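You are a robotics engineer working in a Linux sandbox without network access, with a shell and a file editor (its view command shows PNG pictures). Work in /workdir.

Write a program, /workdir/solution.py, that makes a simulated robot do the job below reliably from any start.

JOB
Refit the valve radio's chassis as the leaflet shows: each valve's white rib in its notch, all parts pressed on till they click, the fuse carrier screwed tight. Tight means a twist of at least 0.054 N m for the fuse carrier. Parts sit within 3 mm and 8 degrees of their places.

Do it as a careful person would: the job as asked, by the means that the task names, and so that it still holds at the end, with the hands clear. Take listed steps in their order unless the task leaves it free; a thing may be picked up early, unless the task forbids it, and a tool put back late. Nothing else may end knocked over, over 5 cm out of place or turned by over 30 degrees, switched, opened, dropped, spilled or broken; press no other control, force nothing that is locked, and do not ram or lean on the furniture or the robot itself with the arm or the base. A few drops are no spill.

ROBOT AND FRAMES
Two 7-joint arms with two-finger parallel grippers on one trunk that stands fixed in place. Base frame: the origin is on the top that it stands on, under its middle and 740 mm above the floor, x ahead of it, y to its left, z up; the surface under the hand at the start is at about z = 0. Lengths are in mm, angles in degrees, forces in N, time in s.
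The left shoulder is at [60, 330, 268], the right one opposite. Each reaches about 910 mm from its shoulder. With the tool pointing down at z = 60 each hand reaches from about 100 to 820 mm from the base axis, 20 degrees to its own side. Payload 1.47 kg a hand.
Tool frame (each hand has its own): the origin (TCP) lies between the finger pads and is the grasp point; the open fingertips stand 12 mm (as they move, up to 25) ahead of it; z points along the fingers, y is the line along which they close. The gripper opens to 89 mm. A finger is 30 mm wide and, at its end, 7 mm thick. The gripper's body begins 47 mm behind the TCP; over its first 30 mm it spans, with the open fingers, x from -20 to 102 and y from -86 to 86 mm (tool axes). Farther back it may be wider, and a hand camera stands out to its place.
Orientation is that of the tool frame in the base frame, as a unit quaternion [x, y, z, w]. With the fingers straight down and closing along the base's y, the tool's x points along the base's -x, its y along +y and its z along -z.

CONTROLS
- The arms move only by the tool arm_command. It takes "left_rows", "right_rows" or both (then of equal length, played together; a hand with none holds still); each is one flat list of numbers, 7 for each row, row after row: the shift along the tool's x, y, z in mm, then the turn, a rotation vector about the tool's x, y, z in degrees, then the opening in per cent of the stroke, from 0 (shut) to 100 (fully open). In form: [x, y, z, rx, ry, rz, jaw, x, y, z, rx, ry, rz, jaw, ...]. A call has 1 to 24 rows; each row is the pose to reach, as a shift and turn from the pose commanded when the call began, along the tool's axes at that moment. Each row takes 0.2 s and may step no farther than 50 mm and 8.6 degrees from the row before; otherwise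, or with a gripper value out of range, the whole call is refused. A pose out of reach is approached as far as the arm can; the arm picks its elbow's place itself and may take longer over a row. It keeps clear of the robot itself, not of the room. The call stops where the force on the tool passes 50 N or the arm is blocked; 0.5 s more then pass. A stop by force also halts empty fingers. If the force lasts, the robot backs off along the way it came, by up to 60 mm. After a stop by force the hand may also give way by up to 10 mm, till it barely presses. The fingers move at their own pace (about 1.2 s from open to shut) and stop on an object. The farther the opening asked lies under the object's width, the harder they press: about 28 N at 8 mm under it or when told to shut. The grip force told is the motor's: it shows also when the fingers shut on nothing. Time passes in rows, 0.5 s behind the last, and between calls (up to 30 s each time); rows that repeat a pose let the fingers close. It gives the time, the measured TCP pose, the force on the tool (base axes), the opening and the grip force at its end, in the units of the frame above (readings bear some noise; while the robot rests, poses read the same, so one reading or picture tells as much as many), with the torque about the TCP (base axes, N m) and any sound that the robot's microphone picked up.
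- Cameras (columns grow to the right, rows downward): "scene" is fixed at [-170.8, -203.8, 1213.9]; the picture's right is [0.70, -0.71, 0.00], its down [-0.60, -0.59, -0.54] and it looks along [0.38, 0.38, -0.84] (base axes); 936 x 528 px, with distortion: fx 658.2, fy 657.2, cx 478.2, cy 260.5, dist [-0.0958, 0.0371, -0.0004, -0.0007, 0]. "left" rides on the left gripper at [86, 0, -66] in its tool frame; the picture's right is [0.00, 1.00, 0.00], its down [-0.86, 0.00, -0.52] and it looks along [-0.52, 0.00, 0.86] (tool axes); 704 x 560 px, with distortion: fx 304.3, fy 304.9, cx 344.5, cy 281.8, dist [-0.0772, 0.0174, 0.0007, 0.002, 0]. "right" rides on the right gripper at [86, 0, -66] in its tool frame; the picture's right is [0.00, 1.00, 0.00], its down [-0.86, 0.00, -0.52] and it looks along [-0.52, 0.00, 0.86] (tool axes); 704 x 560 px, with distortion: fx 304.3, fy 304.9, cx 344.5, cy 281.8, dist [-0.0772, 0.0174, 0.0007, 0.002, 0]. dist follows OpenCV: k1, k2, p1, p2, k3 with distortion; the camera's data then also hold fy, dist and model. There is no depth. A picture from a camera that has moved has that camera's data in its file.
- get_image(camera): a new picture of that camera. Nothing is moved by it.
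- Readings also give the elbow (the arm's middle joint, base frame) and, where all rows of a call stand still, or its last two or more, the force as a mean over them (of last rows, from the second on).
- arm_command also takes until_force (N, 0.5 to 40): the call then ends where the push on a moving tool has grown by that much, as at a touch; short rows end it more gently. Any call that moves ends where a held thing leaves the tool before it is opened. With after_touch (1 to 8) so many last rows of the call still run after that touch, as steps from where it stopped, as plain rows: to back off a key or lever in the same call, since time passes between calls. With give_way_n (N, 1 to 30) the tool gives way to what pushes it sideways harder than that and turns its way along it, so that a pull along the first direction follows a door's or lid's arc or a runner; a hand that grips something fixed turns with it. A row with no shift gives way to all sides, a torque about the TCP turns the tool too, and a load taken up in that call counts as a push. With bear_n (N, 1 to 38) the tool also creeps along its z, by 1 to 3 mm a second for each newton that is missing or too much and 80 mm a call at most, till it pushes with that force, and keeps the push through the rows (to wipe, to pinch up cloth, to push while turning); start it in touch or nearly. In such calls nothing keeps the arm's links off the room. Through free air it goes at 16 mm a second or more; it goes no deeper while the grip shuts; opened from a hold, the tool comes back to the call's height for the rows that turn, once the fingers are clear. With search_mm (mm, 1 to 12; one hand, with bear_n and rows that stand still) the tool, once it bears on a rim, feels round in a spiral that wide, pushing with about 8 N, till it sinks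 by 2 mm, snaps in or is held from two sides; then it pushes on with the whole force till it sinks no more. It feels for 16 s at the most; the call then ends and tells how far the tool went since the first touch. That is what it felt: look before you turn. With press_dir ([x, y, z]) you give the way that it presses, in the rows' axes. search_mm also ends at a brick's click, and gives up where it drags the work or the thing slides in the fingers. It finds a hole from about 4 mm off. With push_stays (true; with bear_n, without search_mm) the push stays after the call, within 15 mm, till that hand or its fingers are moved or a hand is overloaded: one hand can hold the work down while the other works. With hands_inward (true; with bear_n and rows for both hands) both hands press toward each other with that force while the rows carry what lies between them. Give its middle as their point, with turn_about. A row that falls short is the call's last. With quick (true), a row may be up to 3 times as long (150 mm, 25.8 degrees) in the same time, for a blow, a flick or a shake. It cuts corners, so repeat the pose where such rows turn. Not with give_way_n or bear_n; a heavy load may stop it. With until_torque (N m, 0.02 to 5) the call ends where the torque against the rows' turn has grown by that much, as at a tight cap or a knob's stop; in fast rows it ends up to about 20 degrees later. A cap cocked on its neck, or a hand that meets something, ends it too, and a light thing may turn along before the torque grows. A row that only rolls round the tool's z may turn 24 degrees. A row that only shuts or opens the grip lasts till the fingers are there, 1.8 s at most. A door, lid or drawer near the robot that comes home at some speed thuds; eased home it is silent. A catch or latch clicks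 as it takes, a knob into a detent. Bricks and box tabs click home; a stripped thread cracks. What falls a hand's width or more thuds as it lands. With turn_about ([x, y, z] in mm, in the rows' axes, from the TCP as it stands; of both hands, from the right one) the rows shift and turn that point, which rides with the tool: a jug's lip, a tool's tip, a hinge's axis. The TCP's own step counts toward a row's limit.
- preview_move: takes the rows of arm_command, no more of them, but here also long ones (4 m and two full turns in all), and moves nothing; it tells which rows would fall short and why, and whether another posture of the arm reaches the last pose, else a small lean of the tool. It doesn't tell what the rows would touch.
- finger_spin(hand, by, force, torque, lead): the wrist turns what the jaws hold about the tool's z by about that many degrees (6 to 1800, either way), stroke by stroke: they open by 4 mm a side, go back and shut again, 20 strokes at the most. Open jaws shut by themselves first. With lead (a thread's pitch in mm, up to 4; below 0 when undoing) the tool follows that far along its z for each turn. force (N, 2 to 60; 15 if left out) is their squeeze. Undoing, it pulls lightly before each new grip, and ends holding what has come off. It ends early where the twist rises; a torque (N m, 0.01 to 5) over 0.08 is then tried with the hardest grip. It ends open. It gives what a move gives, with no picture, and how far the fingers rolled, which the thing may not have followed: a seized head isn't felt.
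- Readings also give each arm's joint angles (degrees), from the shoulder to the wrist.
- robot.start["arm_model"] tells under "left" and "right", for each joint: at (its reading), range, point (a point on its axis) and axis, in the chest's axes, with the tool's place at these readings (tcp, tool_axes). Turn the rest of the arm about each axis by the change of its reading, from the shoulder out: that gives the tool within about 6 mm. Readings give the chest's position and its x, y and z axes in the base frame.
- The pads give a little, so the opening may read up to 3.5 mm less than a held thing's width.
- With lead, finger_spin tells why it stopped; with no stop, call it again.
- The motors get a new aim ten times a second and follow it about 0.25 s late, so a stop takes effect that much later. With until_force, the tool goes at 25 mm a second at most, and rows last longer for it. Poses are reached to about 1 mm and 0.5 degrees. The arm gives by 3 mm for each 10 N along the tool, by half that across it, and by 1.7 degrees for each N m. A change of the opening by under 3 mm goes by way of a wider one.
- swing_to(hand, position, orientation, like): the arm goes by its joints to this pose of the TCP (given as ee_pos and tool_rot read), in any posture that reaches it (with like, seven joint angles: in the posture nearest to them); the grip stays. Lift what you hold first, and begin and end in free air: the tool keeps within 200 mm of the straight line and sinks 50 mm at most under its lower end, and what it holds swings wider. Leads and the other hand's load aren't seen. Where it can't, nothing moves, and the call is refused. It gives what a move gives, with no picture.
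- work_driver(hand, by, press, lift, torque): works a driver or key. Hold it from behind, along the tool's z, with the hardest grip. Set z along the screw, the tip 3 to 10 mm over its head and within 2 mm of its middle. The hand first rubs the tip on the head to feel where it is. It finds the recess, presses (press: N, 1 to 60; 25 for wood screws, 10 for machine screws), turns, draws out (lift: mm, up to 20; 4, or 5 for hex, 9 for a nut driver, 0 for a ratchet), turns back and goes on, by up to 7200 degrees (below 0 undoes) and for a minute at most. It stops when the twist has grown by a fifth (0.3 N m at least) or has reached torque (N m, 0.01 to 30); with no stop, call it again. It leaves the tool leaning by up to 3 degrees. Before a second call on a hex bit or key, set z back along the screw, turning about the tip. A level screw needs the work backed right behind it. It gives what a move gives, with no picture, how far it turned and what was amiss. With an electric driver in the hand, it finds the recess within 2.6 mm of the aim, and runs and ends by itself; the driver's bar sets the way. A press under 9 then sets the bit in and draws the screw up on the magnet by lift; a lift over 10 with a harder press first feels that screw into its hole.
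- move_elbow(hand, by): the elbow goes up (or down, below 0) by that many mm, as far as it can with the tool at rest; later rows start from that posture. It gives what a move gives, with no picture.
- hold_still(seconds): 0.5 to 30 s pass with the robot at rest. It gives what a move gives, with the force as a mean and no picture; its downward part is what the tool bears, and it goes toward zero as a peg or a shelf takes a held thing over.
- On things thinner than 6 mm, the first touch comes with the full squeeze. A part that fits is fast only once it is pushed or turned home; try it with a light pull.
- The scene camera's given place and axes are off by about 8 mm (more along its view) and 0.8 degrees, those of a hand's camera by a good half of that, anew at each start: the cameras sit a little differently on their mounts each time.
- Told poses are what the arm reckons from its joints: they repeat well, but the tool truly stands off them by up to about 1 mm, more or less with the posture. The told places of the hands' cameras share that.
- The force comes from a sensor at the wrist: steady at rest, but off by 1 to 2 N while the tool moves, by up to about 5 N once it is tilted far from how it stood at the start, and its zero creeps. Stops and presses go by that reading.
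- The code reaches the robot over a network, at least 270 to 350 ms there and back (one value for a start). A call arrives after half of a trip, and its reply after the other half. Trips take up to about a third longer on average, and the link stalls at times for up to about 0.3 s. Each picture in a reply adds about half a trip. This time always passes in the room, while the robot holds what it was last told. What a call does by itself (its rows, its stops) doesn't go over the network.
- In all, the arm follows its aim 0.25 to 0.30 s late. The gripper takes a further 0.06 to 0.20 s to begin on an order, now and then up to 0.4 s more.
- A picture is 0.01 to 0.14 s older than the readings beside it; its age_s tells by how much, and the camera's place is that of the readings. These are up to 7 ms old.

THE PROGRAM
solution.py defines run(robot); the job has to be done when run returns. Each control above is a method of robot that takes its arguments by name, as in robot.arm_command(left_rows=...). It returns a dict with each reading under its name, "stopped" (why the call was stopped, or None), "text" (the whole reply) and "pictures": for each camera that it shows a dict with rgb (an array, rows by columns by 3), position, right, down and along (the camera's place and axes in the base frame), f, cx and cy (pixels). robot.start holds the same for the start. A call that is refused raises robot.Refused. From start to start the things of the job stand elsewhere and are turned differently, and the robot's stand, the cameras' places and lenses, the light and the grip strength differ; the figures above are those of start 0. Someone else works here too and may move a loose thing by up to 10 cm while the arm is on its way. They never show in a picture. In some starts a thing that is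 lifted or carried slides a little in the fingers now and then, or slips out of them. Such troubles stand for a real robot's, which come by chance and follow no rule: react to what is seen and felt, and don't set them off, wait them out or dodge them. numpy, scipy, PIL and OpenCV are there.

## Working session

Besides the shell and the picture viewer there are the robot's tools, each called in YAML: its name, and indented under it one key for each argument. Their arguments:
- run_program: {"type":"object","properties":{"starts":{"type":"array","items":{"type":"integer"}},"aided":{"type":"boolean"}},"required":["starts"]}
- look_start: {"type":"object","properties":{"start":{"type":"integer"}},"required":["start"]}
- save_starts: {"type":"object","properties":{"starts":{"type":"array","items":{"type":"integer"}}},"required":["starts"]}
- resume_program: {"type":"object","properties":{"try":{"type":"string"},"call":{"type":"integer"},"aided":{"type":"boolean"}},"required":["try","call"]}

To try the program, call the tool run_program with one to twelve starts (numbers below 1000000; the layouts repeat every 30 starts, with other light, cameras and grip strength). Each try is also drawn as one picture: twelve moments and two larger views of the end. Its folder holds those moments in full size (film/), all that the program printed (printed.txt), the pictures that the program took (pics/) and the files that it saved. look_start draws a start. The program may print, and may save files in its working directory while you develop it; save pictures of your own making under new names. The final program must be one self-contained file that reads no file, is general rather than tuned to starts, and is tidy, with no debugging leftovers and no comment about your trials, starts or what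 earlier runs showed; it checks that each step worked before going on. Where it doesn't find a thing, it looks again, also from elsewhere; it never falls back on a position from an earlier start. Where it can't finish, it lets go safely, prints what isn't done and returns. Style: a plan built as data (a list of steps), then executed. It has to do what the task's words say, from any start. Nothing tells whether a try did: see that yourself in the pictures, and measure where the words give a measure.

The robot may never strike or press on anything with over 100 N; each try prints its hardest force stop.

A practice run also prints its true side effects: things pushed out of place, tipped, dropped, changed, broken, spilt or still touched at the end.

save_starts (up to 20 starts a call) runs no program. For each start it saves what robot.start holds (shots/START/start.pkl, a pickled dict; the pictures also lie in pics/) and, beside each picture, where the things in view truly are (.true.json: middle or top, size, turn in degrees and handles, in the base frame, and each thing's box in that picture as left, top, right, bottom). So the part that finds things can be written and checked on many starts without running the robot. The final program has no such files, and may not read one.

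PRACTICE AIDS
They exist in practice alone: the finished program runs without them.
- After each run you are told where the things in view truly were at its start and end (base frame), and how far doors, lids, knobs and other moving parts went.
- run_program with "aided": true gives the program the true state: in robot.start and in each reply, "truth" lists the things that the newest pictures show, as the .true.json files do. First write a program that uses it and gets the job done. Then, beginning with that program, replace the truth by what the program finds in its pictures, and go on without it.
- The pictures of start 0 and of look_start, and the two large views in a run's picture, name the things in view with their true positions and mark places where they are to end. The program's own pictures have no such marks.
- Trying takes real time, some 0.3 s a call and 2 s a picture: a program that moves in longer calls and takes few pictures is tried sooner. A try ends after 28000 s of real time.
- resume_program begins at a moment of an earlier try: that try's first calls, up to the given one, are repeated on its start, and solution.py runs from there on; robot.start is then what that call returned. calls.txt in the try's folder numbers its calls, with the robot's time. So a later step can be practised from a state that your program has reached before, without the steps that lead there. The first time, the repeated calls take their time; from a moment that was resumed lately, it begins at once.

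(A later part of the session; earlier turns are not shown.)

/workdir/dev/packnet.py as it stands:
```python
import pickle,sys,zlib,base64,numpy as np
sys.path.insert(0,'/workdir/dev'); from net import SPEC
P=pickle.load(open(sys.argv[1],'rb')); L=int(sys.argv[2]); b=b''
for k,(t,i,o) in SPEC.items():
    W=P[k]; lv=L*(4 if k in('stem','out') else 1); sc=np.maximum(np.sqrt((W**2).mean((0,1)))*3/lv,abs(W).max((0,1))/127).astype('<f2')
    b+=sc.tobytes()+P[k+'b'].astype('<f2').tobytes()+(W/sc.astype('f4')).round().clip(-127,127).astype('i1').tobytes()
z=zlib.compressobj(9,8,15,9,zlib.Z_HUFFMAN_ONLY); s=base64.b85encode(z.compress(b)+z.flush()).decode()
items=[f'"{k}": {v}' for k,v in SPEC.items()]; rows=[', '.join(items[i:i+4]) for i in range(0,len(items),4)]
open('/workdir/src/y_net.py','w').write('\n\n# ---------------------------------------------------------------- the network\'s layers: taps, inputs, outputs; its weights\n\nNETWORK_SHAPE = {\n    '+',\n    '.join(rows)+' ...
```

```bash
cd /workdir; cut -c1-200 runs/011_start25/log.txt | sed -n 40,250p
```

```text
   43 look l chassis 142/152 [ 0.2  0.8 -0.2]  cpu 0.3
   44 swing l 108.9  [398.8 591.8 305.5] F [-0.1 -0.3  0.2] Mz 0.0 o 88.7 0.0 
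   45 swing l 111.4  [534.8 -53.0 245.4] F [ 1.1  0.7 -0.4] Mz -0.09 o 88.7 0.1 
   46 look l chassis 0/26   cpu 0.5
   47 swing l 116.0  [460.9 480.8 305.3] F [-0.1 -0.2  0.3] Mz 0.0 o 88.7 0.0 
   48 swing l 119.0  [155.1 684.9 392.1] F [-0.1 -0.2  0.4] Mz 0.01 o 88.7 0.1 
   49 swing r 121.8  [ 376.2 -482.3  325.9] F [0.3 0.1 0.1] Mz 0.0 o 88.7 0.1 
   50 swing r 126.5  [  49.6 -197.2  278.8] F [ 0.4  1.4 -0.5] Mz -0.12 o 88.7 0.1 
   51 look r chassis 0/29   cpu 0.4
   52 swing r 130.9  [ 457.9 -171.4  304.9] F [ 0.2 -0.2  0.1] Mz 0.0 o 88.7 0.0 
   53 swing r 133.9  [ 155.0 -685.3  391.6] F [0.3 0.0 0.0] Mz -0.01 o 88.7 0.0 
   54 swing l 136.5  [352.8 369.2 594.6] F [ 0.6 -0.3  0.2] Mz 0.0 o 88.7 0.1 
   55 swing l 139.9  [-16.8 182.9 332.1] F [ 0.5 -0.2  0.3] Mz 0.0 o 88.7 0.1 
   56 look l chassis 172/183 [-0.9  0.9  0.1]  cpu 0.3
   57 swing l 143.7  [327.2 102.4 325.1] F [ 0.4 -0.1  0.6] Mz 0.0 o 88.7 0.0 
   58 swing l 147.0  [577.7 756.0 242.6] F [ 0.3 -0.2  0.7] Mz 0.0 o 88.7 0.0 
   59 look l chassis 0/0   cpu 0.2
SURVEY 147.0 chassis [340.7 250.1  -0.1 270.0] leaflet [519.0 249.0   0.0] edges [731.0 833.0] True stock 311111221111131 cpu 18
== pick brown knob left [ 94.9 226.0   0.0] pitch 30 cost 31 standing
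   60 swing l 150.9  [463.1 185.6 305.5] F [ 0.4 -0.3  0.5] Mz 0.0 o 88.7 0.1 
   61 swing l 152.9  [ 97.1 218.8 165.4] F [ 0.4 -1.2  1.4] Mz 0.0 o 88.7 0.1 
   62 arm_c l 156.0  [ 96.4 219.4 165.5] F [ 0.5 -1.0  1.4] Mz 0.02 o 37.7 0.0 
   63 look l chassis 86/100 [-0.8  0.3  0.4] target true-est no truth doubt 0.6 trust 4.0 cpu 0.2
   64 arm_c l 159.4  [ 97.4 219.4  55.6] F [ 0.3 -1.0  1.6] Mz 0.0 o 37.7 0.0 
   65 look l chassis 0/23  target true-est no truth doubt 0.8 trust 4.0 UNSEEN cpu 0.2
TROUBLE the brown knob is not seen where it was
   66 arm_c l 162.1  [ 96.4 219.5 165.7] F [ 0.5 -1.2  1.2] Mz 0.01 o 37.7 0.0 
== pick brown knob left [159.0 122.9   0.0] pitch 0 cost 29 standing
   67 swing l 164.1  [159.0 123.4 160.8] F [ 0.4 -0.2  0.5] Mz -0.01 o 37.7 0.1 
   68 arm_c l 165.6  [159.1 123.0 161.1] F [ 0.3 -0.2  0.5] Mz 0.0 o 37.7 0.1 
   69 look l chassis 178/207 [-0.1  0.6  0.3] target true-est no truth doubt 0.7 trust 4.0 cpu 0.3
   70 arm_c l 169.0  [158.9 123.0  53.0] F [ 0.5 -0.2  0.4] Mz 0.01 o 37.7 0.1 
   71 look l chassis 40/54 [-0.4  0.0  0.2] target true-est no truth doubt 0.5 trust 4.0 cpu 0.3
   72 arm_c l 171.6 {'until_force': 4} [159.2 122.7  29.1] F [0.3 0.0 0.6] Mz 0.0 o 37.7 0.1 
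   73 arm_c l 173.1  [159.2 122.6  29.3] F [0.5 0.0 1.1] Mz 0.0 o 27.5 23.9 
   74 look l chassis 0/19  held true-est(tool) [-247.8 -124.5   -0.2]  tilt 0 cpu 0.2
   75 arm_c l 175.9  [160.0 123.0 161.3] F [ 0.3 -0.5  0.1] Mz 0.0 o 27.5 23.5 
== fit brown knob [260.5 245.3  47.7] tcp z 76.8
   76 swing l 177.9  [260.8 245.9 161.1] F [ 0.0 -0.3  0.0] Mz -0.01 o 27.5 23.9 
   77 look l chassis 207/231 [-0.2  0.9  0.3] held true-est(tool) no truth cpu 0.5
   78 arm_c l 180.8  [259.4 245.7  95.1] F [0.6 0.1 0.2] Mz 0.0 o 27.5 24.1 
   79 look l chassis 135/163 [-0.2  0.8  0.4] held true-est(tool) [-56.0 300.3 -66.0]  tilt 0 cpu 0.3
   80 arm_c l 182.8  [260.1 246.5  94.7] F [ 0.4 -0.3  0.3] Mz 0.0 o 27.5 23.7 
   81 arm_c l 184.4 {'until_force': 4} [260.4 246.1  88.4] F [ 0.2 -0.9  0.3] Mz 0.0 o 27.5 24.0 the force on the tool changed by as much as was as
   82 arm_c l 189.2 {'bear_n': 8, 'search_mm': 3} [258.9 244.9  77.3] F [ 0.2 -0.7  1.0] Mz -0.04 o 27.5 23.9 it sank and bears again, or is held from two sides the left tool went since the first touc
   83 arm_c l 190.5  [258.8 244.9  77.2] F [ 0.3 -0.1  0.5] Mz 0.0 o 37.7 0.1 
   84 arm_c l 192.3  [258.3 244.9 160.7] F [0.2 0.2 0.4] Mz 0.0 o 37.7 0.0 
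   85 look l chassis 201/231 [-0.2  0.7  0.4] target true-est no truth doubt 0.0 trust 0.0 UNSEEN cpu 0.5
== pick brown knob left [ 94.7 226.4   0.0] pitch 30 cost 33 standing
   86 swing l 195.7  [ 99.8 221.6 165.5] F [ 0.3 -1.1  1.4] Mz -0.05 o 37.7 0.1 
   87 arm_c l 197.2  [100.0 221.5 165.4] F [ 0.6 -1.2  1.5] Mz -0.04 o 37.7 0.0 
   88 look l chassis 0/17  target true-est no truth doubt 0.6 trust 4.0 cpu 0.2
   89 arm_c l 200.4  [ 99.4 222.1  56.0] F [ 0.4 -1.0  1.6] Mz -0.02 o 37.7 0.0 
   90 look l chassis 0/0  target true-est no truth doubt 0.8 trust 4.0 UNSEEN cpu 0.4
TROUBLE the brown knob is not seen where it was
   91 arm_c l 203.3  [ 99.4 222.2 165.6] F [ 0.3 -1.1  1.5] Mz -0.04 o 37.7 0.1 
== pick brown knob left [392.5 -28.6   0.0] pitch 0 cost 26 standing
   92 swing l 205.6  [392.5 -28.5 161.0] F [0.2 0.1 0.4] Mz 0.01 o 37.7 0.1 
   93 arm_c l 207.1  [392.6 -28.9 161.3] F [ 0.3 -0.1  0.6] Mz 0.01 o 37.7 0.0 
   94 look l chassis 119/135 [0.2 0.3 0.4] target true-est no truth doubt 0.7 trust 4.0 cpu 0.5
   95 arm_c l 210.6  [391.7 -28.7  53.0] F [ 0.1 -0.2  0.5] Mz 0.0 o 37.7 0.1 
   96 look l chassis 0/23  target true-est [-0.5  0.6  0.0]  tilt 0 doubt 0.4 trust 4.0 cpu 0.5
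   97 arm_c l 213.4 {'until_force': 4} [391.9 -29.6  29.1] F [ 0.3 -0.2  0.3] Mz 0.0 o 37.7 0.0 
   98 arm_c l 214.9  [391.5 -29.6  29.0] F [ 0.1 -0.2  0.7] Mz 0.01 o 27.5 24.4 
   99 look l chassis 0/0  held true-est(tool) [-0.4 -0.4  0.1]  tilt 0 cpu 0.3
   100 arm_c l 217.8  [391.5 -29.4 160.9] F [0.2 0.0 0.1] Mz 0.0 o 27.5 23.7 
== fit brown knob [260.3 181.5  47.6] tcp z 76.7
   101 swing l 220.0  [260.6 181.8 160.2] F [ 0.2 -0.4  0.4] Mz 0.0 o 27.5 24.0 
   102 look l chassis 209/252 [-0.3  0.7  0.1] held true-est(tool) no truth cpu 0.6
   103 arm_c l 223.0  [259.9 182.0  95.4] F [ 0.2 -0.2  0.4] Mz 0.01 o 27.5 24.3 
   104 look l chassis 135/177 [0.0 0.9 0.2] held true-est(tool) no truth cpu 0.6
   105 arm_c l 225.3  [260.0 181.9  94.4] F [ 0.3 -0.2  0.6] Mz 0.01 o 27.5 23.6 
   106 arm_c l 226.9 {'until_force': 4} [260.8 182.3  88.1] F [-0.5 -0.2  0.8] Mz 0.01 o 27.5 23.7 the force on the tool changed by as much as was as
   107 arm_c l 233.0 {'bear_n': 8, 'search_mm': 3} [258.9 181.7  76.7] F [ 0.4 -0.7  1.2] Mz 0.02 o 27.5 23.2 it sank and bears again, or is held from two sides the left tool went since the first touc
   108 arm_c l 234.5  [258.9 181.7  76.6] F [ 0.4 -0.1  0.8] Mz 0.0 o 38.1 0.1 
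   109 arm_c l 236.3  [258.6 181.8 161.0] F [0.0 0.1 0.5] Mz 0.0 o 38.1 0.0 
   110 look l chassis 199/250 [-0.0  0.6 -0.0] target true-est no truth doubt 0.0 trust 0.0 UNSEEN cpu 0.5
== pick brown knob left [ 95.5 226.0   0.0] pitch 30 cost 34 standing
   111 swing l 240.0  [ 93.9 219.6 165.5] F [ 0.6 -0.8  1.0] Mz 0.05 o 38.1 0.2 
   112 arm_c l 241.4  [ 94.0 219.4 165.4] F [ 0.5 -0.5  1.5] Mz 0.04 o 38.1 0.0 
   113 look l chassis 149/174 [-0.8  0.2 -0.3] target true-est no truth doubt 0.6 trust 4.0 cpu 0.2
   114 arm_c l 244.7  [ 92.2 219.6  55.2] F [ 0.2 -0.5  1.6] Mz 0.03 o 38.1 0.0 
   115 look l chassis 0/24  target true-est no truth doubt 0.8 trust 4.0 UNSEEN cpu 0.2
TROUBLE the brown knob is not seen where it was
   116 arm_c l 247.4  [ 92.2 219.3 166.0] F [ 0.5 -0.6  1.2] Mz 0.04 o 38.1 0.2 
== pick brown knob left [ 94.5 225.8   0.0] pitch 45 cost 42 standing
   117 swing l 250.6  [184.3 -79.1 304.7] F [0.2 0.2 0.6] Mz 0.0 o 38.1 0.0 
   118 swing l 253.0  [103.9 223.5 164.9] F [ 1.0 -1.5  1.1] Mz -0.12 o 38.1 0.0 
   119 arm_c l 254.4  [104.0 223.4 164.9] F [ 0.7 -1.5  1.1] Mz -0.13 o 38.1 0.0 
   120 look l chassis 0/18  target true-est no truth doubt 0.8 trust 4.0 cpu 0.5
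   121 arm_c l 258.1  [104.9 224.2  54.6] F [ 0.2 -1.2  1.2] Mz -0.12 o 38.1 0.1 
   122 look l chassis 0/0  target true-est [171.3  -1.1  48.0]  tilt 0 doubt 0.4 trust 4.0 cpu 0.2
   123 arm_c l 260.5 {'until_force': 4} [104.4 223.2  32.7] F [ 0.4 -1.2  1.2] Mz -0.1 o 38.1 0.0 
   124 arm_c l 261.9  [104.3 223.2  32.7] F [ 0.4 -1.2  1.4] Mz -0.11 o 27.9 24.1 
   125 look l chassis 0/0  held true-est(tool) [171.3  -0.6  48.0]  tilt 0 cpu 0.2
   126 arm_c l 264.8  [103.9 223.6 164.9] F [ 0.2 -1.1  0.7] Mz -0.12 o 27.9 24.0 
== fit brown knob [260.1 117.6  47.6] tcp z 80.3
   127 swing l 266.7  [270.7 117.3 163.9] F [ 0.2 -1.2  0.3] Mz -0.13 o 27.9 24.0 
   128 look l chassis 116/132 [-0.1  0.7  0.5] held true-est(tool) [ -1.0  63.6 -83.2]  tilt 0 cpu 0.4
   129 arm_c l 269.6  [269.2 118.6  99.1] F [ 0.5 -1.0  0.8] Mz -0.1 o 27.9 24.5 
   130 look l chassis 66/77 [0.1 0.5 0.2] held true-est(tool) [  1.0  62.5 -18.4]  tilt 0 cpu 0.3
   131 arm_c l 271.6  [270.4 118.7  98.7] F [ 0.6 -1.1  0.6] Mz -0.12 o 27.9 23.6 
   132 arm_c l 273.4 {'until_force': 4} [269.9 117.8  90.1] F [ 0.5 -1.2  0.7] Mz -0.09 o 27.9 23.5 the force on the tool changed by as much as was as
   133 arm_c l 276.8 {'bear_n': 8, 'search_mm': 3} [269.8 117.0  80.5] F [ 0.4 -1.8  1.2] Mz -0.11 o 27.9 24.0 it sank and bears again, or is held from two sides the left tool went since the first tou
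   134 arm_c l 278.3  [269.8 117.0  80.4] F [ 0.2 -0.9  0.8] Mz -0.1 o 38.1 0.0 
   135 arm_c l 280.1  [269.8 117.3 164.5] F [ 0.5 -1.0  0.7] Mz -0.11 o 38.1 0.0 
   136 look l chassis 119/140 [0.2 0.5 0.4] target true-est [-0.7 63.4  0.4]  tilt 0 doubt 0.0 trust 0.0 UNSEEN cpu 0.4
== pick purple coil left [276.2 475.6   0.0] pitch 0 cost 15 standing
   137 swing l 283.5  [276.2 475.6 170.4] F [0.2 0.0 0.6] Mz 0.0 o 38.1 0.0 
   138 arm_c l 285.5  [276.2 475.9 170.4] F [ 0.3 -0.2  0.6] Mz 0.0 o 30.9 0.0 
   139 look l chassis 114/129 [-0.2  0.5 -0.2] target true-est no truth doubt 0.9 trust 4.0 cpu 0.6
   140 arm_c l 289.0  [276.4 476.0  69.2] F [0.1 0.2 0.7] Mz 0.0 o 30.9 0.0 
   141 look l chassis 53/61 [-0.1  0.9  0.0] target true-est no truth doubt 1.1 trust 4.0 cpu 0.6
   142 arm_c l 292.3 {'until_force': 4} [276.5 476.5  37.5] F [ 0.2 -0.2  0.6] Mz 0.0 o 30.9 0.1 
   143 arm_c l 293.7  [276.6 476.6  37.7] F [ 0.2 -0.2  0.8] Mz 0.0 o 22.1 23.3 
   144 look l chassis 0/46  held true-est(tool) no truth cpu 0.6
   145 arm_c l 297.0  [276.9 475.8 170.7] F [0.2 0.0 0.2] Mz 0.0 o 22.1 23.5 
== fit purple coil [278.5 308.7  45.1] tcp z 82.6
   146 swing l 298.9  [278.8 308.6 166.6] F [-0.2  0.2  0.8] Mz 0.0 o 22.1 24.1 
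   147 look l chassis 172/204 [-0.3  0.6 -0.1] held true-est(tool) no truth cpu 0.4
   148 arm_c l 301.8  [278.1 310.1 106.4] F [ 0.3 -0.2  0.6] Mz -0.01 o 22.1 24.4 
   149 look l chassis 129/182 [-0.3  0.5  0.4] held true-est(tool) no truth cpu 0.3
   150 arm_c l 303.8  [278.9 309.2 107.2] F [ 0.0 -0.2  0.6] Mz 0.0 o 22.1 23.4 
   151 arm_c l 306.3 {'until_force': 4} [279.3 308.7  83.0] F [ 1.8 -1.3  0.0] Mz 0.03 o 22.1 24.2 the force on the tool changed by as much as was as heard: snap
   152 arm_c l 307.6  [278.4 309.6  83.7] F [ 0.0 -0.1  0.8] Mz 0.0 o 30.9 0.1 
   153 arm_c l 309.4  [278.9 308.8 167.2] F [0.4 0.0 0.3] Mz 0.0 o 30.9 0.0 
   154 look l chassis 190/247 [-0.3  0.3 -0.0] target true-est no truth doubt 0.0 trust 0.0 UNSEEN cpu 0.3
== pick yellow coil left [164.8 505.1   0.0] pitch 15 cost 16 standing
   155 swing l 313.0  [164.5 509.0 172.9] F [ 0.4  0.2 -0.2] Mz -0.01 o 30.9 0.1 
   156 arm_c l 314.4  [164.8 508.8 172.8] F [0.4 0.1 0.0] Mz -0.01 o 30.9 0.0 
   157 look l chassis 92/100 [-0.2  0.6 -0.0] target true-est no truth doubt 1.0 trust 4.0 cpu 0.5
   158 arm_c l 317.8  [164.4 508.4  72.4] F [0.4 0.5 0.4] Mz -0.01 o 30.9 0.0 
   159 look l chassis 0/22  target true-est [-1.4  0.4  0.0]  tilt 0 doubt 1.2 trust 4.0 UNSEEN cpu 0.5
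TROUBLE the yellow coil is not seen where it was
   160 arm_c l 320.9  [164.5 508.8 173.4] F [ 0.2  0.4 -0.2] Mz -0.01 o 30.9 0.1 
== pick yellow coil left [164.4 505.4   0.0] pitch 15 cost 15 standing
   161 swing l 322.9  [162.6 508.4 173.1] F [0.2 0.1 0.0] Mz -0.01 o 30.9 0.0 
   162 arm_c l 324.3  [162.6 508.6 173.4] F [0.3 0.2 0.2] Mz -0.02 o 30.9 0.1 
   163 look l chassis 52/52 [-0.4  0.6  0.1] target true-est no truth doubt 1.0 trust 4.0 cpu 0.7
   164 arm_c l 328.0  [162.6 508.9  71.0] F [0.3 0.1 0.1] Mz -0.01 o 30.9 0.1 
   165 look l chassis 0/6  target true-est no truth doubt 1.2 trust 4.0 cpu 0.4
   166 arm_c l 330.9 {'until_force': 4} [162.7 508.3  41.7] F [0.2 0.6 0.0] Mz -0.02 o 30.9 0.0 
   167 arm_c l 332.4  [162.6 508.3  41.7] F [0.3 0.3 0.4] Mz -0.02 o 21.8 24.0 
   168 look l chassis 0/1  held true-est(tool) [-1.7  0.2  0.0]  tilt 0 cpu 0.2
   169 arm_c l 335.3  [162.5 508.2 173.8] F [0.4 0.3 0.3] Mz -0.02 o 21.8 24.2 
== fit yellow coil [278.5 353.8  45.0] tcp z 86.7
   170 swing l 337.6  [281.7 355.6 170.7] F [0.5 0.2 0.3] Mz 0.0 o 21.8 23.9 
   171 look l chassis 174/230 [-0.3  0.6  0.2] held true-est(tool) [-1.3  0.7  0.0]  tilt 0 cpu 0.4
   172 arm_c l 340.2  [279.4 356.8 110.6] F [ 0.4 -0.1  0.3] Mz -0.01 o 21.8 23.8 
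   173 look l chassis 103/159 [-0.2  0.5  0.4] held true-est(tool) [-1.2  0.4  0.1]  tilt 0 cpu 0.4
   174 arm_c l 342.4  [281.0 356.9 111.0] F [0.4 0.0 0.4] Mz -0.01 o 21.8 23.9 
   175 arm_c l 344.9 {'until_force': 4} [281.2 356.4  86.8] F [ 2.1  0.3 -2.9] Mz 0.01 o 21.8 23.7 the force on the tool changed by as much as was as heard: snap
   176 arm_c l 346.3  [280.6 357.2  87.7] F [0.0 0.1 0.4] Mz 0.0 o 30.9 0.1 
   177 arm_c l 348.2  [280.6 357.3 171.4] F [ 0.3 -0.1  0.3] Mz -0.01 o 30.9 0.0 
   178 look l chassis 184/241 [-0.4  0.2  0.1] target true-est [-1.0 -0.2 -0.0]  tilt 0 doubt 0.0 trust 0.0 UNSEEN cpu 0.3
== pick green coil left [166.2 248.8   0.0] pitch 30 cost 19 standing
   179 swing l 353.1  [168.1 242.1 174.1] F [ 0.3 -0.7  1.6] Mz 0.01 o 30.9 0.0 
   180 arm_c l 354.5  [168.2 242.1 174.1] F [ 0.2 -0.7  1.6] Mz 0.0 o 30.9 0.1 
   181 look l chassis 97/120 [-0.2  0.4  0.3] target true-est [-0.5  1.4  0.0]  tilt 0 doubt 1.1 trust 4.0 cpu 0.3
   182 arm_c l 357.7  [168.3 242.2  72.4] F [ 0.2 -0.6  1.7] Mz -0.01 o 30.9 0.1 
   183 look l chassis 0/49  target true-est [-0.5  1.3  0.0]  tilt 0 doubt 1.3 trust 4.0 cpu 0.3
   184 arm_c l 360.6 {'until_force': 4} [167.5 242.1  42.8] F [ 0.5 -0.8  1.7] Mz 0.01 o 30.9 0.2 
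   185 arm_c l 362.2  [167.4 242.2  42.9] F [ 0.3 -0.8  1.9] Mz 0.01 o 21.8 24.4 
   186 look l chassis 0/30  held true-est(tool) [-0.8 -0.2 -0.1]  tilt 0 cpu 0.2
   187 arm_c l 365.1  [166.8 242.2 174.5] F [ 0.5 -0.7  1.2] Mz 0.01 o 21.8 24.1 
== fit green coil [278.6 398.9  45.1] tcp z 87.9
   188 swing l 367.5  [285.5 399.3 172.4] F [ 0.2 -0.8  0.7] Mz -0.05 o 21.8 23.9 
   189 look l chassis 85/114 [0.0 0.8 0.2] held true-est(tool) [-0.4 -0.6 -0.6]  tilt 0 cpu 0.3
   190 arm_c l 370.3  [285.3 399.4 111.2] F [ 0.1 -0.6  0.4] Mz -0.05 o 21.8 23.7 
   191 look l chassis 73/96 [-0.0  0.9  0.2] held true-est(tool) [-0.4 -0.6  0.6]  tilt 0 cpu 0.5
   192 arm_c l 372.4  [285.5 399.7 112.3] F [ 0.2 -0.5  0.7] Mz -0.04 o 21.8 23.7 
   193 arm_c l 374.1 {'until_force': 4} [285.7 399.9 103.8] F [ 0.3 -0.4  0.6] Mz -0.03 o 21.8 24.1 the force on the tool changed by as much as was as
   194 arm_c l 378.2 {'bear_n': 8, 'search_mm': 3} [284.7 398.4  88.0] F [-0.2 -0.8  1.3] Mz -0.04 o 21.8 24.1 it sank and bears again, or is held from two sides the left tool went since the first tou
   195 arm_c l 379.7  [284.8 398.4  88.0] F [ 0.4 -0.2  0.7] Mz -0.02 o 30.9 0.0 
   196 arm_c l 381.5  [285.0 398.3 172.3] F [ 0.0 -0.8  0.9] Mz -0.06 o 30.9 0.1 
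   197 look l chassis 80/110 [-0.2  0.8 -0.0] target true-est [ 0.6  0.9 -0.1]  tilt 0 doubt 0.0 trust 0.0 UNSEEN cpu 0.3
== pick fuse carrier left [365.8 462.5   0.0] pitch 0 cost 12 standing
   198 swing l 384.0  [365.7 462.7 170.6] F [-0.2  0.2  0.3] Mz 0.0 o 30.9 0.0 
   199 arm_c l 386.0  [365.8 462.7 170.5] F [ 0.1 -0.1  0.2] Mz -0.01 o 29.6 0.2 
   200 look l chassis 179/215 [0.0 0.5 0.5] target true-est [1.0 1.5 0.0]  tilt 0 doubt 0.8 trust 4.0 cpu 0.5
   201 arm_c l 389.6  [367.0 464.3  61.0] F [0.1 0.1 0.6] Mz 0.0 o 29.6 0.0 
   202 look l chassis 66/89 [-0.3  0.8  0.2] target true-est [1.0 1.5 0.0]  tilt 0 doubt 1.0 trust -1.8 UNSEEN cpu 0.6
TROUBLE the fuse carrier is not seen where it was
   203 arm_c l 392.6  [366.4 464.0 170.2] F [ 0.0 -0.1  0.3] Mz -0.01 o 29.6 0.0 
   204 swing l 395.9  [413.6 -62.4 271.0] F [ 0.2  0.4 -0.6] Mz -0.03 o 29.6 0.1 
   205 look l chassis 43/56 [0.3 0.1 0.2]  cpu 0.4
   206 swing l 400.7  [517.2 544.6 294.7] F [ 0.1 -0.2  0.2] Mz -0.01 o 29.6 0.1 
   207 swing l 402.4  [479.7 675.8 257.6] F [0.0 0.2 0.4] Mz 0.01 o 29.6 0.1 
   208 look l chassis 0/0   cpu 0.4
== pick fuse carrier left [366.4 462.0   0.0] pitch 0 cost 13 standing
   209 swing l 406.7  [366.6 462.6 170.2] F [0.0 0.1 0.3] Mz -0.01 o 29.6 0.0 
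   210 arm_c l 408.2  [366.6 462.5 170.2] F [0.0 0.0 0.4] Mz -0.01 o 29.6 0.1 
   211 look l chassis 118/134 [-0.4  0.3  0.2] target true-est [-1.5  0.0  0.0]  tilt 0 doubt 0.9 trust 2.0 cpu 0.3
   212 arm_c l 411.6  [366.3 463.9  61.2] F [0.0 0.1 0.2] Mz -0.01 o 29.6 0.0 
   213 look l chassis 74/97 [-0.0  0.4  0.1] target true-est [-1.5  0.0  0.0]  tilt 0 doubt 1.1 trust 2.0 UNSEEN cpu 0.5
TROUBLE the fuse carrier is not seen where it was
   214 arm_c l 414.6  [366.3 464.0 170.4] F [0.1 0.3 0.4] Mz -0.01 o 29.6 0.1 
== pick fuse carrier left [366.4 464.4   0.0] pitch 0 cost 11 standing
   215 swing l 416.3  [366.4 464.4 170.4] F [0.1 0.2 0.4] Mz -0.01 o 29.6 0.1 
   216 arm_c l 417.8  [366.5 464.4 170.4] F [0.0 0.4 0.2] Mz -0.01 o 29.6 0.0 
   217 look l chassis 133/137 [-0.2  0.4  0.2] target true-est [-1.0  0.6  0.0]  tilt 0 doubt 0.8 trust 2.6 cpu 0.5
   218 arm_c l 421.4  [366.2 463.8  60.6] F [-0.1  0.3  0.6] Mz -0.01 o 29.6 0.1 
   219 look l chassis 74/88 [0.0 0.6 0.2] target true-est [-1.0  0.6  0.0]  tilt 0 doubt 1.0 trust 2.6 UNSEEN cpu 0.5
TROUBLE the fuse carrier is not seen where it was
   220 arm_c l 424.4  [366.3 464.5 170.8] F [-0.2  0.2  0.6] Mz -0.01 o 29.6 0.1 
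== pick fuse carrier left [366.3 464.1   0.0] pitch 0 cost 12 standing
   221 swing l 426.3  [366.0 464.1 170.3] F [0.0 0.3 0.3] Mz -0.01 o 29.6 0.0 
   222 arm_c l 427.7  [365.9 464.0 170.3] F [-0.1  0.1  0.4] Mz -0.01 o 29.6 0.1 
   223 look l chassis 148/174 [-0.2  0.6  0.4] target true-est [-0.5  1.2  0.0]  tilt 0 doubt 0.9 trust 3.2 cpu 0.3
   224 arm_c l 431.2  [367.1 464.7  61.2] F [0.1 0.3 0.7] Mz -0.01 o 29.6 0.1 
   225 look l chassis 73/97 [-0.4  0.6  0.3] target true-est [-0.5  1.2  0.0]  tilt 0 doubt 1.1 trust 3.2 UNSEEN cpu 0.5
```

```bash
cd /workdir; python3 dev/packnet.py dev/w2.pkl 12; cd dev; python3 rec.py 011_start25 65 90 71 74 79 159 202 213 168 && echo ok
```

```text
44550
ok
```

View /workdir/pics/t.png

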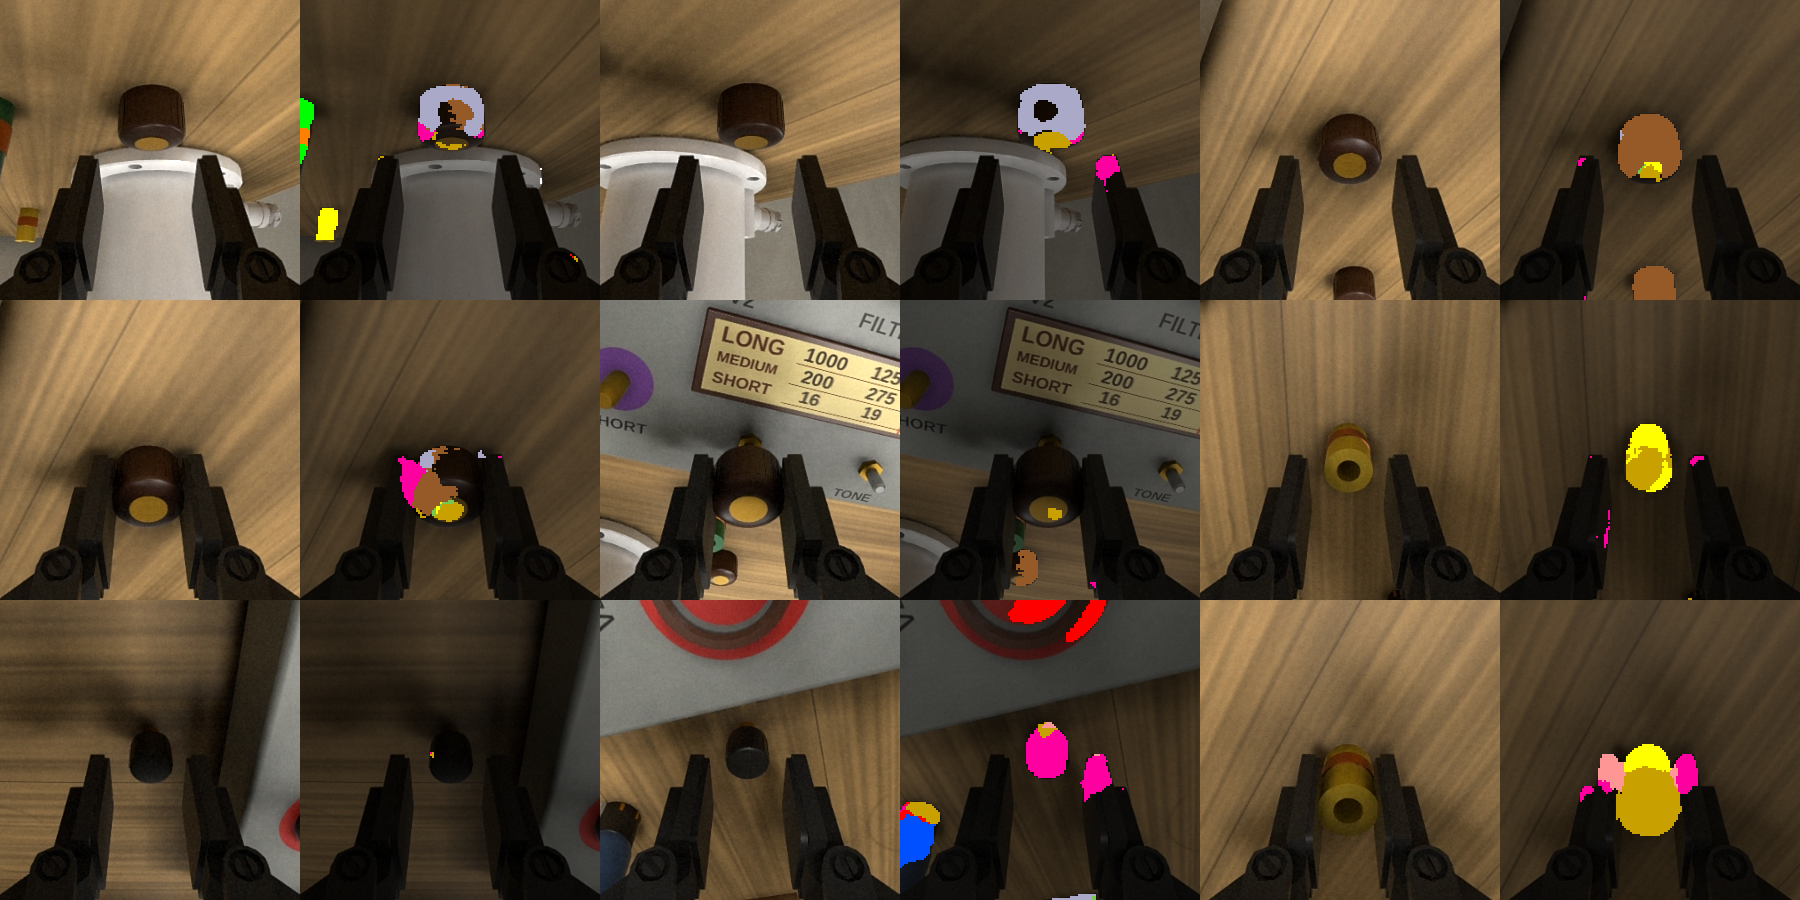

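```bash
cd /workdir; grep -nE "==|TROUBLE|SURVEY" runs/011_start8/log.txt | cut -c1-130 | head -90; cat runs/011_start8/printed.txt | sort | uniq -c
```

```text
60:SURVEY 166.3 chassis [339.9 100.2   0.2 270.1] leaflet [518.0 102.0   0.0] edges [730.0 682.0] True stock 311111221111131 cpu 3
61:== pick brown knob right [ 399.8 -183.1    0.0] pitch 0 cost 27 standing
67:TROUBLE the brown knob is not seen where it was
69:== pick brown knob right [ 500.2 -299.0    0.0] pitch 15 cost 20 standing
79:== fit brown knob [260.0  95.0  47.8] tcp z 79.9
90:== pick brown knob right [ 284.8 -229.7    0.0] pitch 0 cost 28 standing
100:== fit brown knob [260.2  31.1  47.7] tcp z 77.0
113:== pick brown knob right [ 333.7 -205.9    0.0] pitch 0 cost 26 standing
123:== fit brown knob [260.3 -32.8  47.8] tcp z 76.8
133:== pick purple coil left [117.5 424.5   0.0] pitch 30 cost 21 standing
145:== fit purple coil [277.8 158.3  45.3] tcp z 87.9
156:== pick yellow coil left [455.4 365.8   0.0] pitch 0 cost 12 standing
162:TROUBLE the yellow coil is not seen where it was
164:== pick yellow coil left [453.4 365.5   0.0] pitch 0 cost 12 standing
170:TROUBLE the yellow coil is not seen where it was
172:== pick yellow coil left [453.1 365.4   0.0] pitch 0 cost 15 standing
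182:== fit yellow coil [277.5 203.1  45.3] tcp z 83.1
193:== pick green coil left [290.0 494.0   0.0] pitch 0 cost 14 standing
199:TROUBLE the green coil is not seen where it was
201:== pick green coil left [289.7 493.1   0.0] pitch 0 cost 13 standing
207:TROUBLE the green coil is not seen where it was
209:== pick green coil left [289.5 493.3   0.0] pitch 0 cost 13 standing
215:TROUBLE the green coil is not seen where it was
217:== pick green coil left [290.3 493.9   0.0] pitch 0 cost 13 standing
223:TROUBLE the green coil is not seen where it was
225:== pick green coil left [289.6 493.6   0.0] pitch 0 cost 13 standing
235:== fit green coil [277.2 248.0  45.3] tcp z 83.3
246:== pick fuse carrier left [466.8 408.1   0.0] pitch 30 cost 46 standing
256:== set down
267:== pick fuse carrier left [ 269.5 -211.4    0.0] pitch 0 cost 15 standing
273:TROUBLE the fuse carrier is not seen where it was
275:== pick fuse carrier left [ 269.5 -211.6    0.0] pitch 0 cost 14 standing
281:TROUBLE the fuse carrier is not seen where it was
283:== pick fuse carrier left [ 269.7 -211.2    0.0] pitch 0 cost 13 standing
289:TROUBLE the fuse carrier is not seen where it was
291:== pick fuse carrier left [ 269.5 -211.0    0.0] pitch 0 cost 17 standing
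298:TROUBLE the fuse carrier is not seen where it was
300:== pick fuse carrier left [ 269.4 -211.3    0.0] pitch 0 cost 24 standing
307:TROUBLE the fuse carrier is not seen where it was
309:== pick fuse carrier left [ 269.7 -212.0    0.0] pitch 0 cost 25 standing
315:TROUBLE the fuse carrier is not seen where it was
317:== pick fuse carrier right [ 269.4 -211.9    0.0] pitch 0 cost 16 standing
325:TROUBLE the fuse carrier is not seen where it was
327:== pick white voltage link right [200.0 -83.1   0.0] pitch 0 cost 13 standing
333:TROUBLE the white voltage link is not seen where it was
335:== pick orange capacitor right [ 437.6 -116.6    0.0] pitch 0 cost 12 standing
345:== fit orange capacitor [414.5 112.2  45.3] tcp z 94.0
355:TROUBLE the orange capacitor does not click home
357:== set down
365:== pick orange capacitor right [ 420.4 -179.5    0.0] pitch 0 cost 11 standing
375:== fit orange capacitor [414.5 112.2  45.3] tcp z 93.2
386:== pick orange capacitor right [ 644.7 -210.7    0.0] pitch 0 cost 10 standing
397:== fit orange capacitor [414.7  55.3  45.3] tcp z 93.9
409:== pick square filter can right [ 335.0 -127.3    0.0] pitch 0 cost 12 standing
419:== fit square filter can [351.4 175.1  45.3] tcp z 87.8
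429:== pick square filter can right [ 546.3 -222.2    0.0] pitch 0 cost 12 standing
440:== fit square filter can [351.8  55.1  45.3] tcp z 86.9
508:== pick blue valve left [483.1 204.7   0.0] pitch 15 cost 12 standing
518:== set down
537:== pick blue valve left [ 358.8 -151.6    0.0] pitch 0 cost 10 standing
547:== set down
567:== pick blue valve left [ 420.0 -151.2    0.0] pitch 0 cost 11 standing
577:== set down
596:== pick blue valve left [ 360.1 -150.8    0.0] pitch 0 cost 14 standing
606:== set down
624:== pick blue valve left [ 420.6 -152.7    0.0] pitch 0 cost 10 standing
634:== set down
654:== pick blue valve left [ 360.1 -151.2    0.0] pitch 0 cost 12 standing
664:== set down
672:== pick gold valve left [376.9 432.4   0.0] pitch 0 cost 13 standing
682:== fit gold valve [351.6 114.7  45.3] tcp z 98.1
693:== pick red valve left [289.9 427.3   0.0] pitch 0 cost 19 standing
703:== fit red valve [351.2 234.7  45.4] tcp z 97.7
716:== pick silver valve left [379.3 337.4   0.0] pitch 0 cost 13 standing
722:TROUBLE the silver valve is not seen where it was
724:== pick silver valve left [378.8 337.5   0.0] pitch 0 cost 12 standing
734:== fit silver valve [414.3 171.9  45.4] tcp z 105.2
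745:== pick black valve left [101.2 110.0   0.0] pitch 0 cost 19 standing
755:== fit black valve [414.1 234.9  45.4] tcp z 116.0
766:TROUBLE the black valve does not click home
768:== set down
780:== pick black valve left [570.7 504.9   0.0] pitch 0 cost 10 standing
790:== fit black valve [414.0 234.9  45.4] tcp z 114.4
801:== pick screening can left [106.9 -38.4   0.0] pitch 0 cost 17 standing
811:== fit screening can [351.0 234.7  45.4] tcp z 105.3
823:== pick screening can left [ 182.3 -161.8    0.0] pitch 15 cost 22 standing
833:== fit screening can [351.4 114.7  45.4] tcp z 107.8
844:== pick screening can left [ 360.6 -260.5    0.0] pitch 0 cost 10 standing
854:== fit screening can [351.7  -5.3  45.4] tcp z 105.4
      1 black valve: the black valve does not click home
      1 brown knob: the brown knob is not seen where it was
      7 fuse carrier: the fuse carrier is not seen where it was
      4 green coil: the green coil is not seen where it was
      1 not done: blue valve
      1 not done: fuse carrier
      1 not done: white voltage link
      1 orange capacitor: the orange capacitor does not click home
      1 silver valve: the silver valve is not seen where it was
      1 time 1541.5 cpu 175
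      7 white voltage link: no hand can get at the white voltage link
      1 white voltage link: the white voltage link is not seen where it was
      2 yellow coil: the yellow coil is not seen where it was
```

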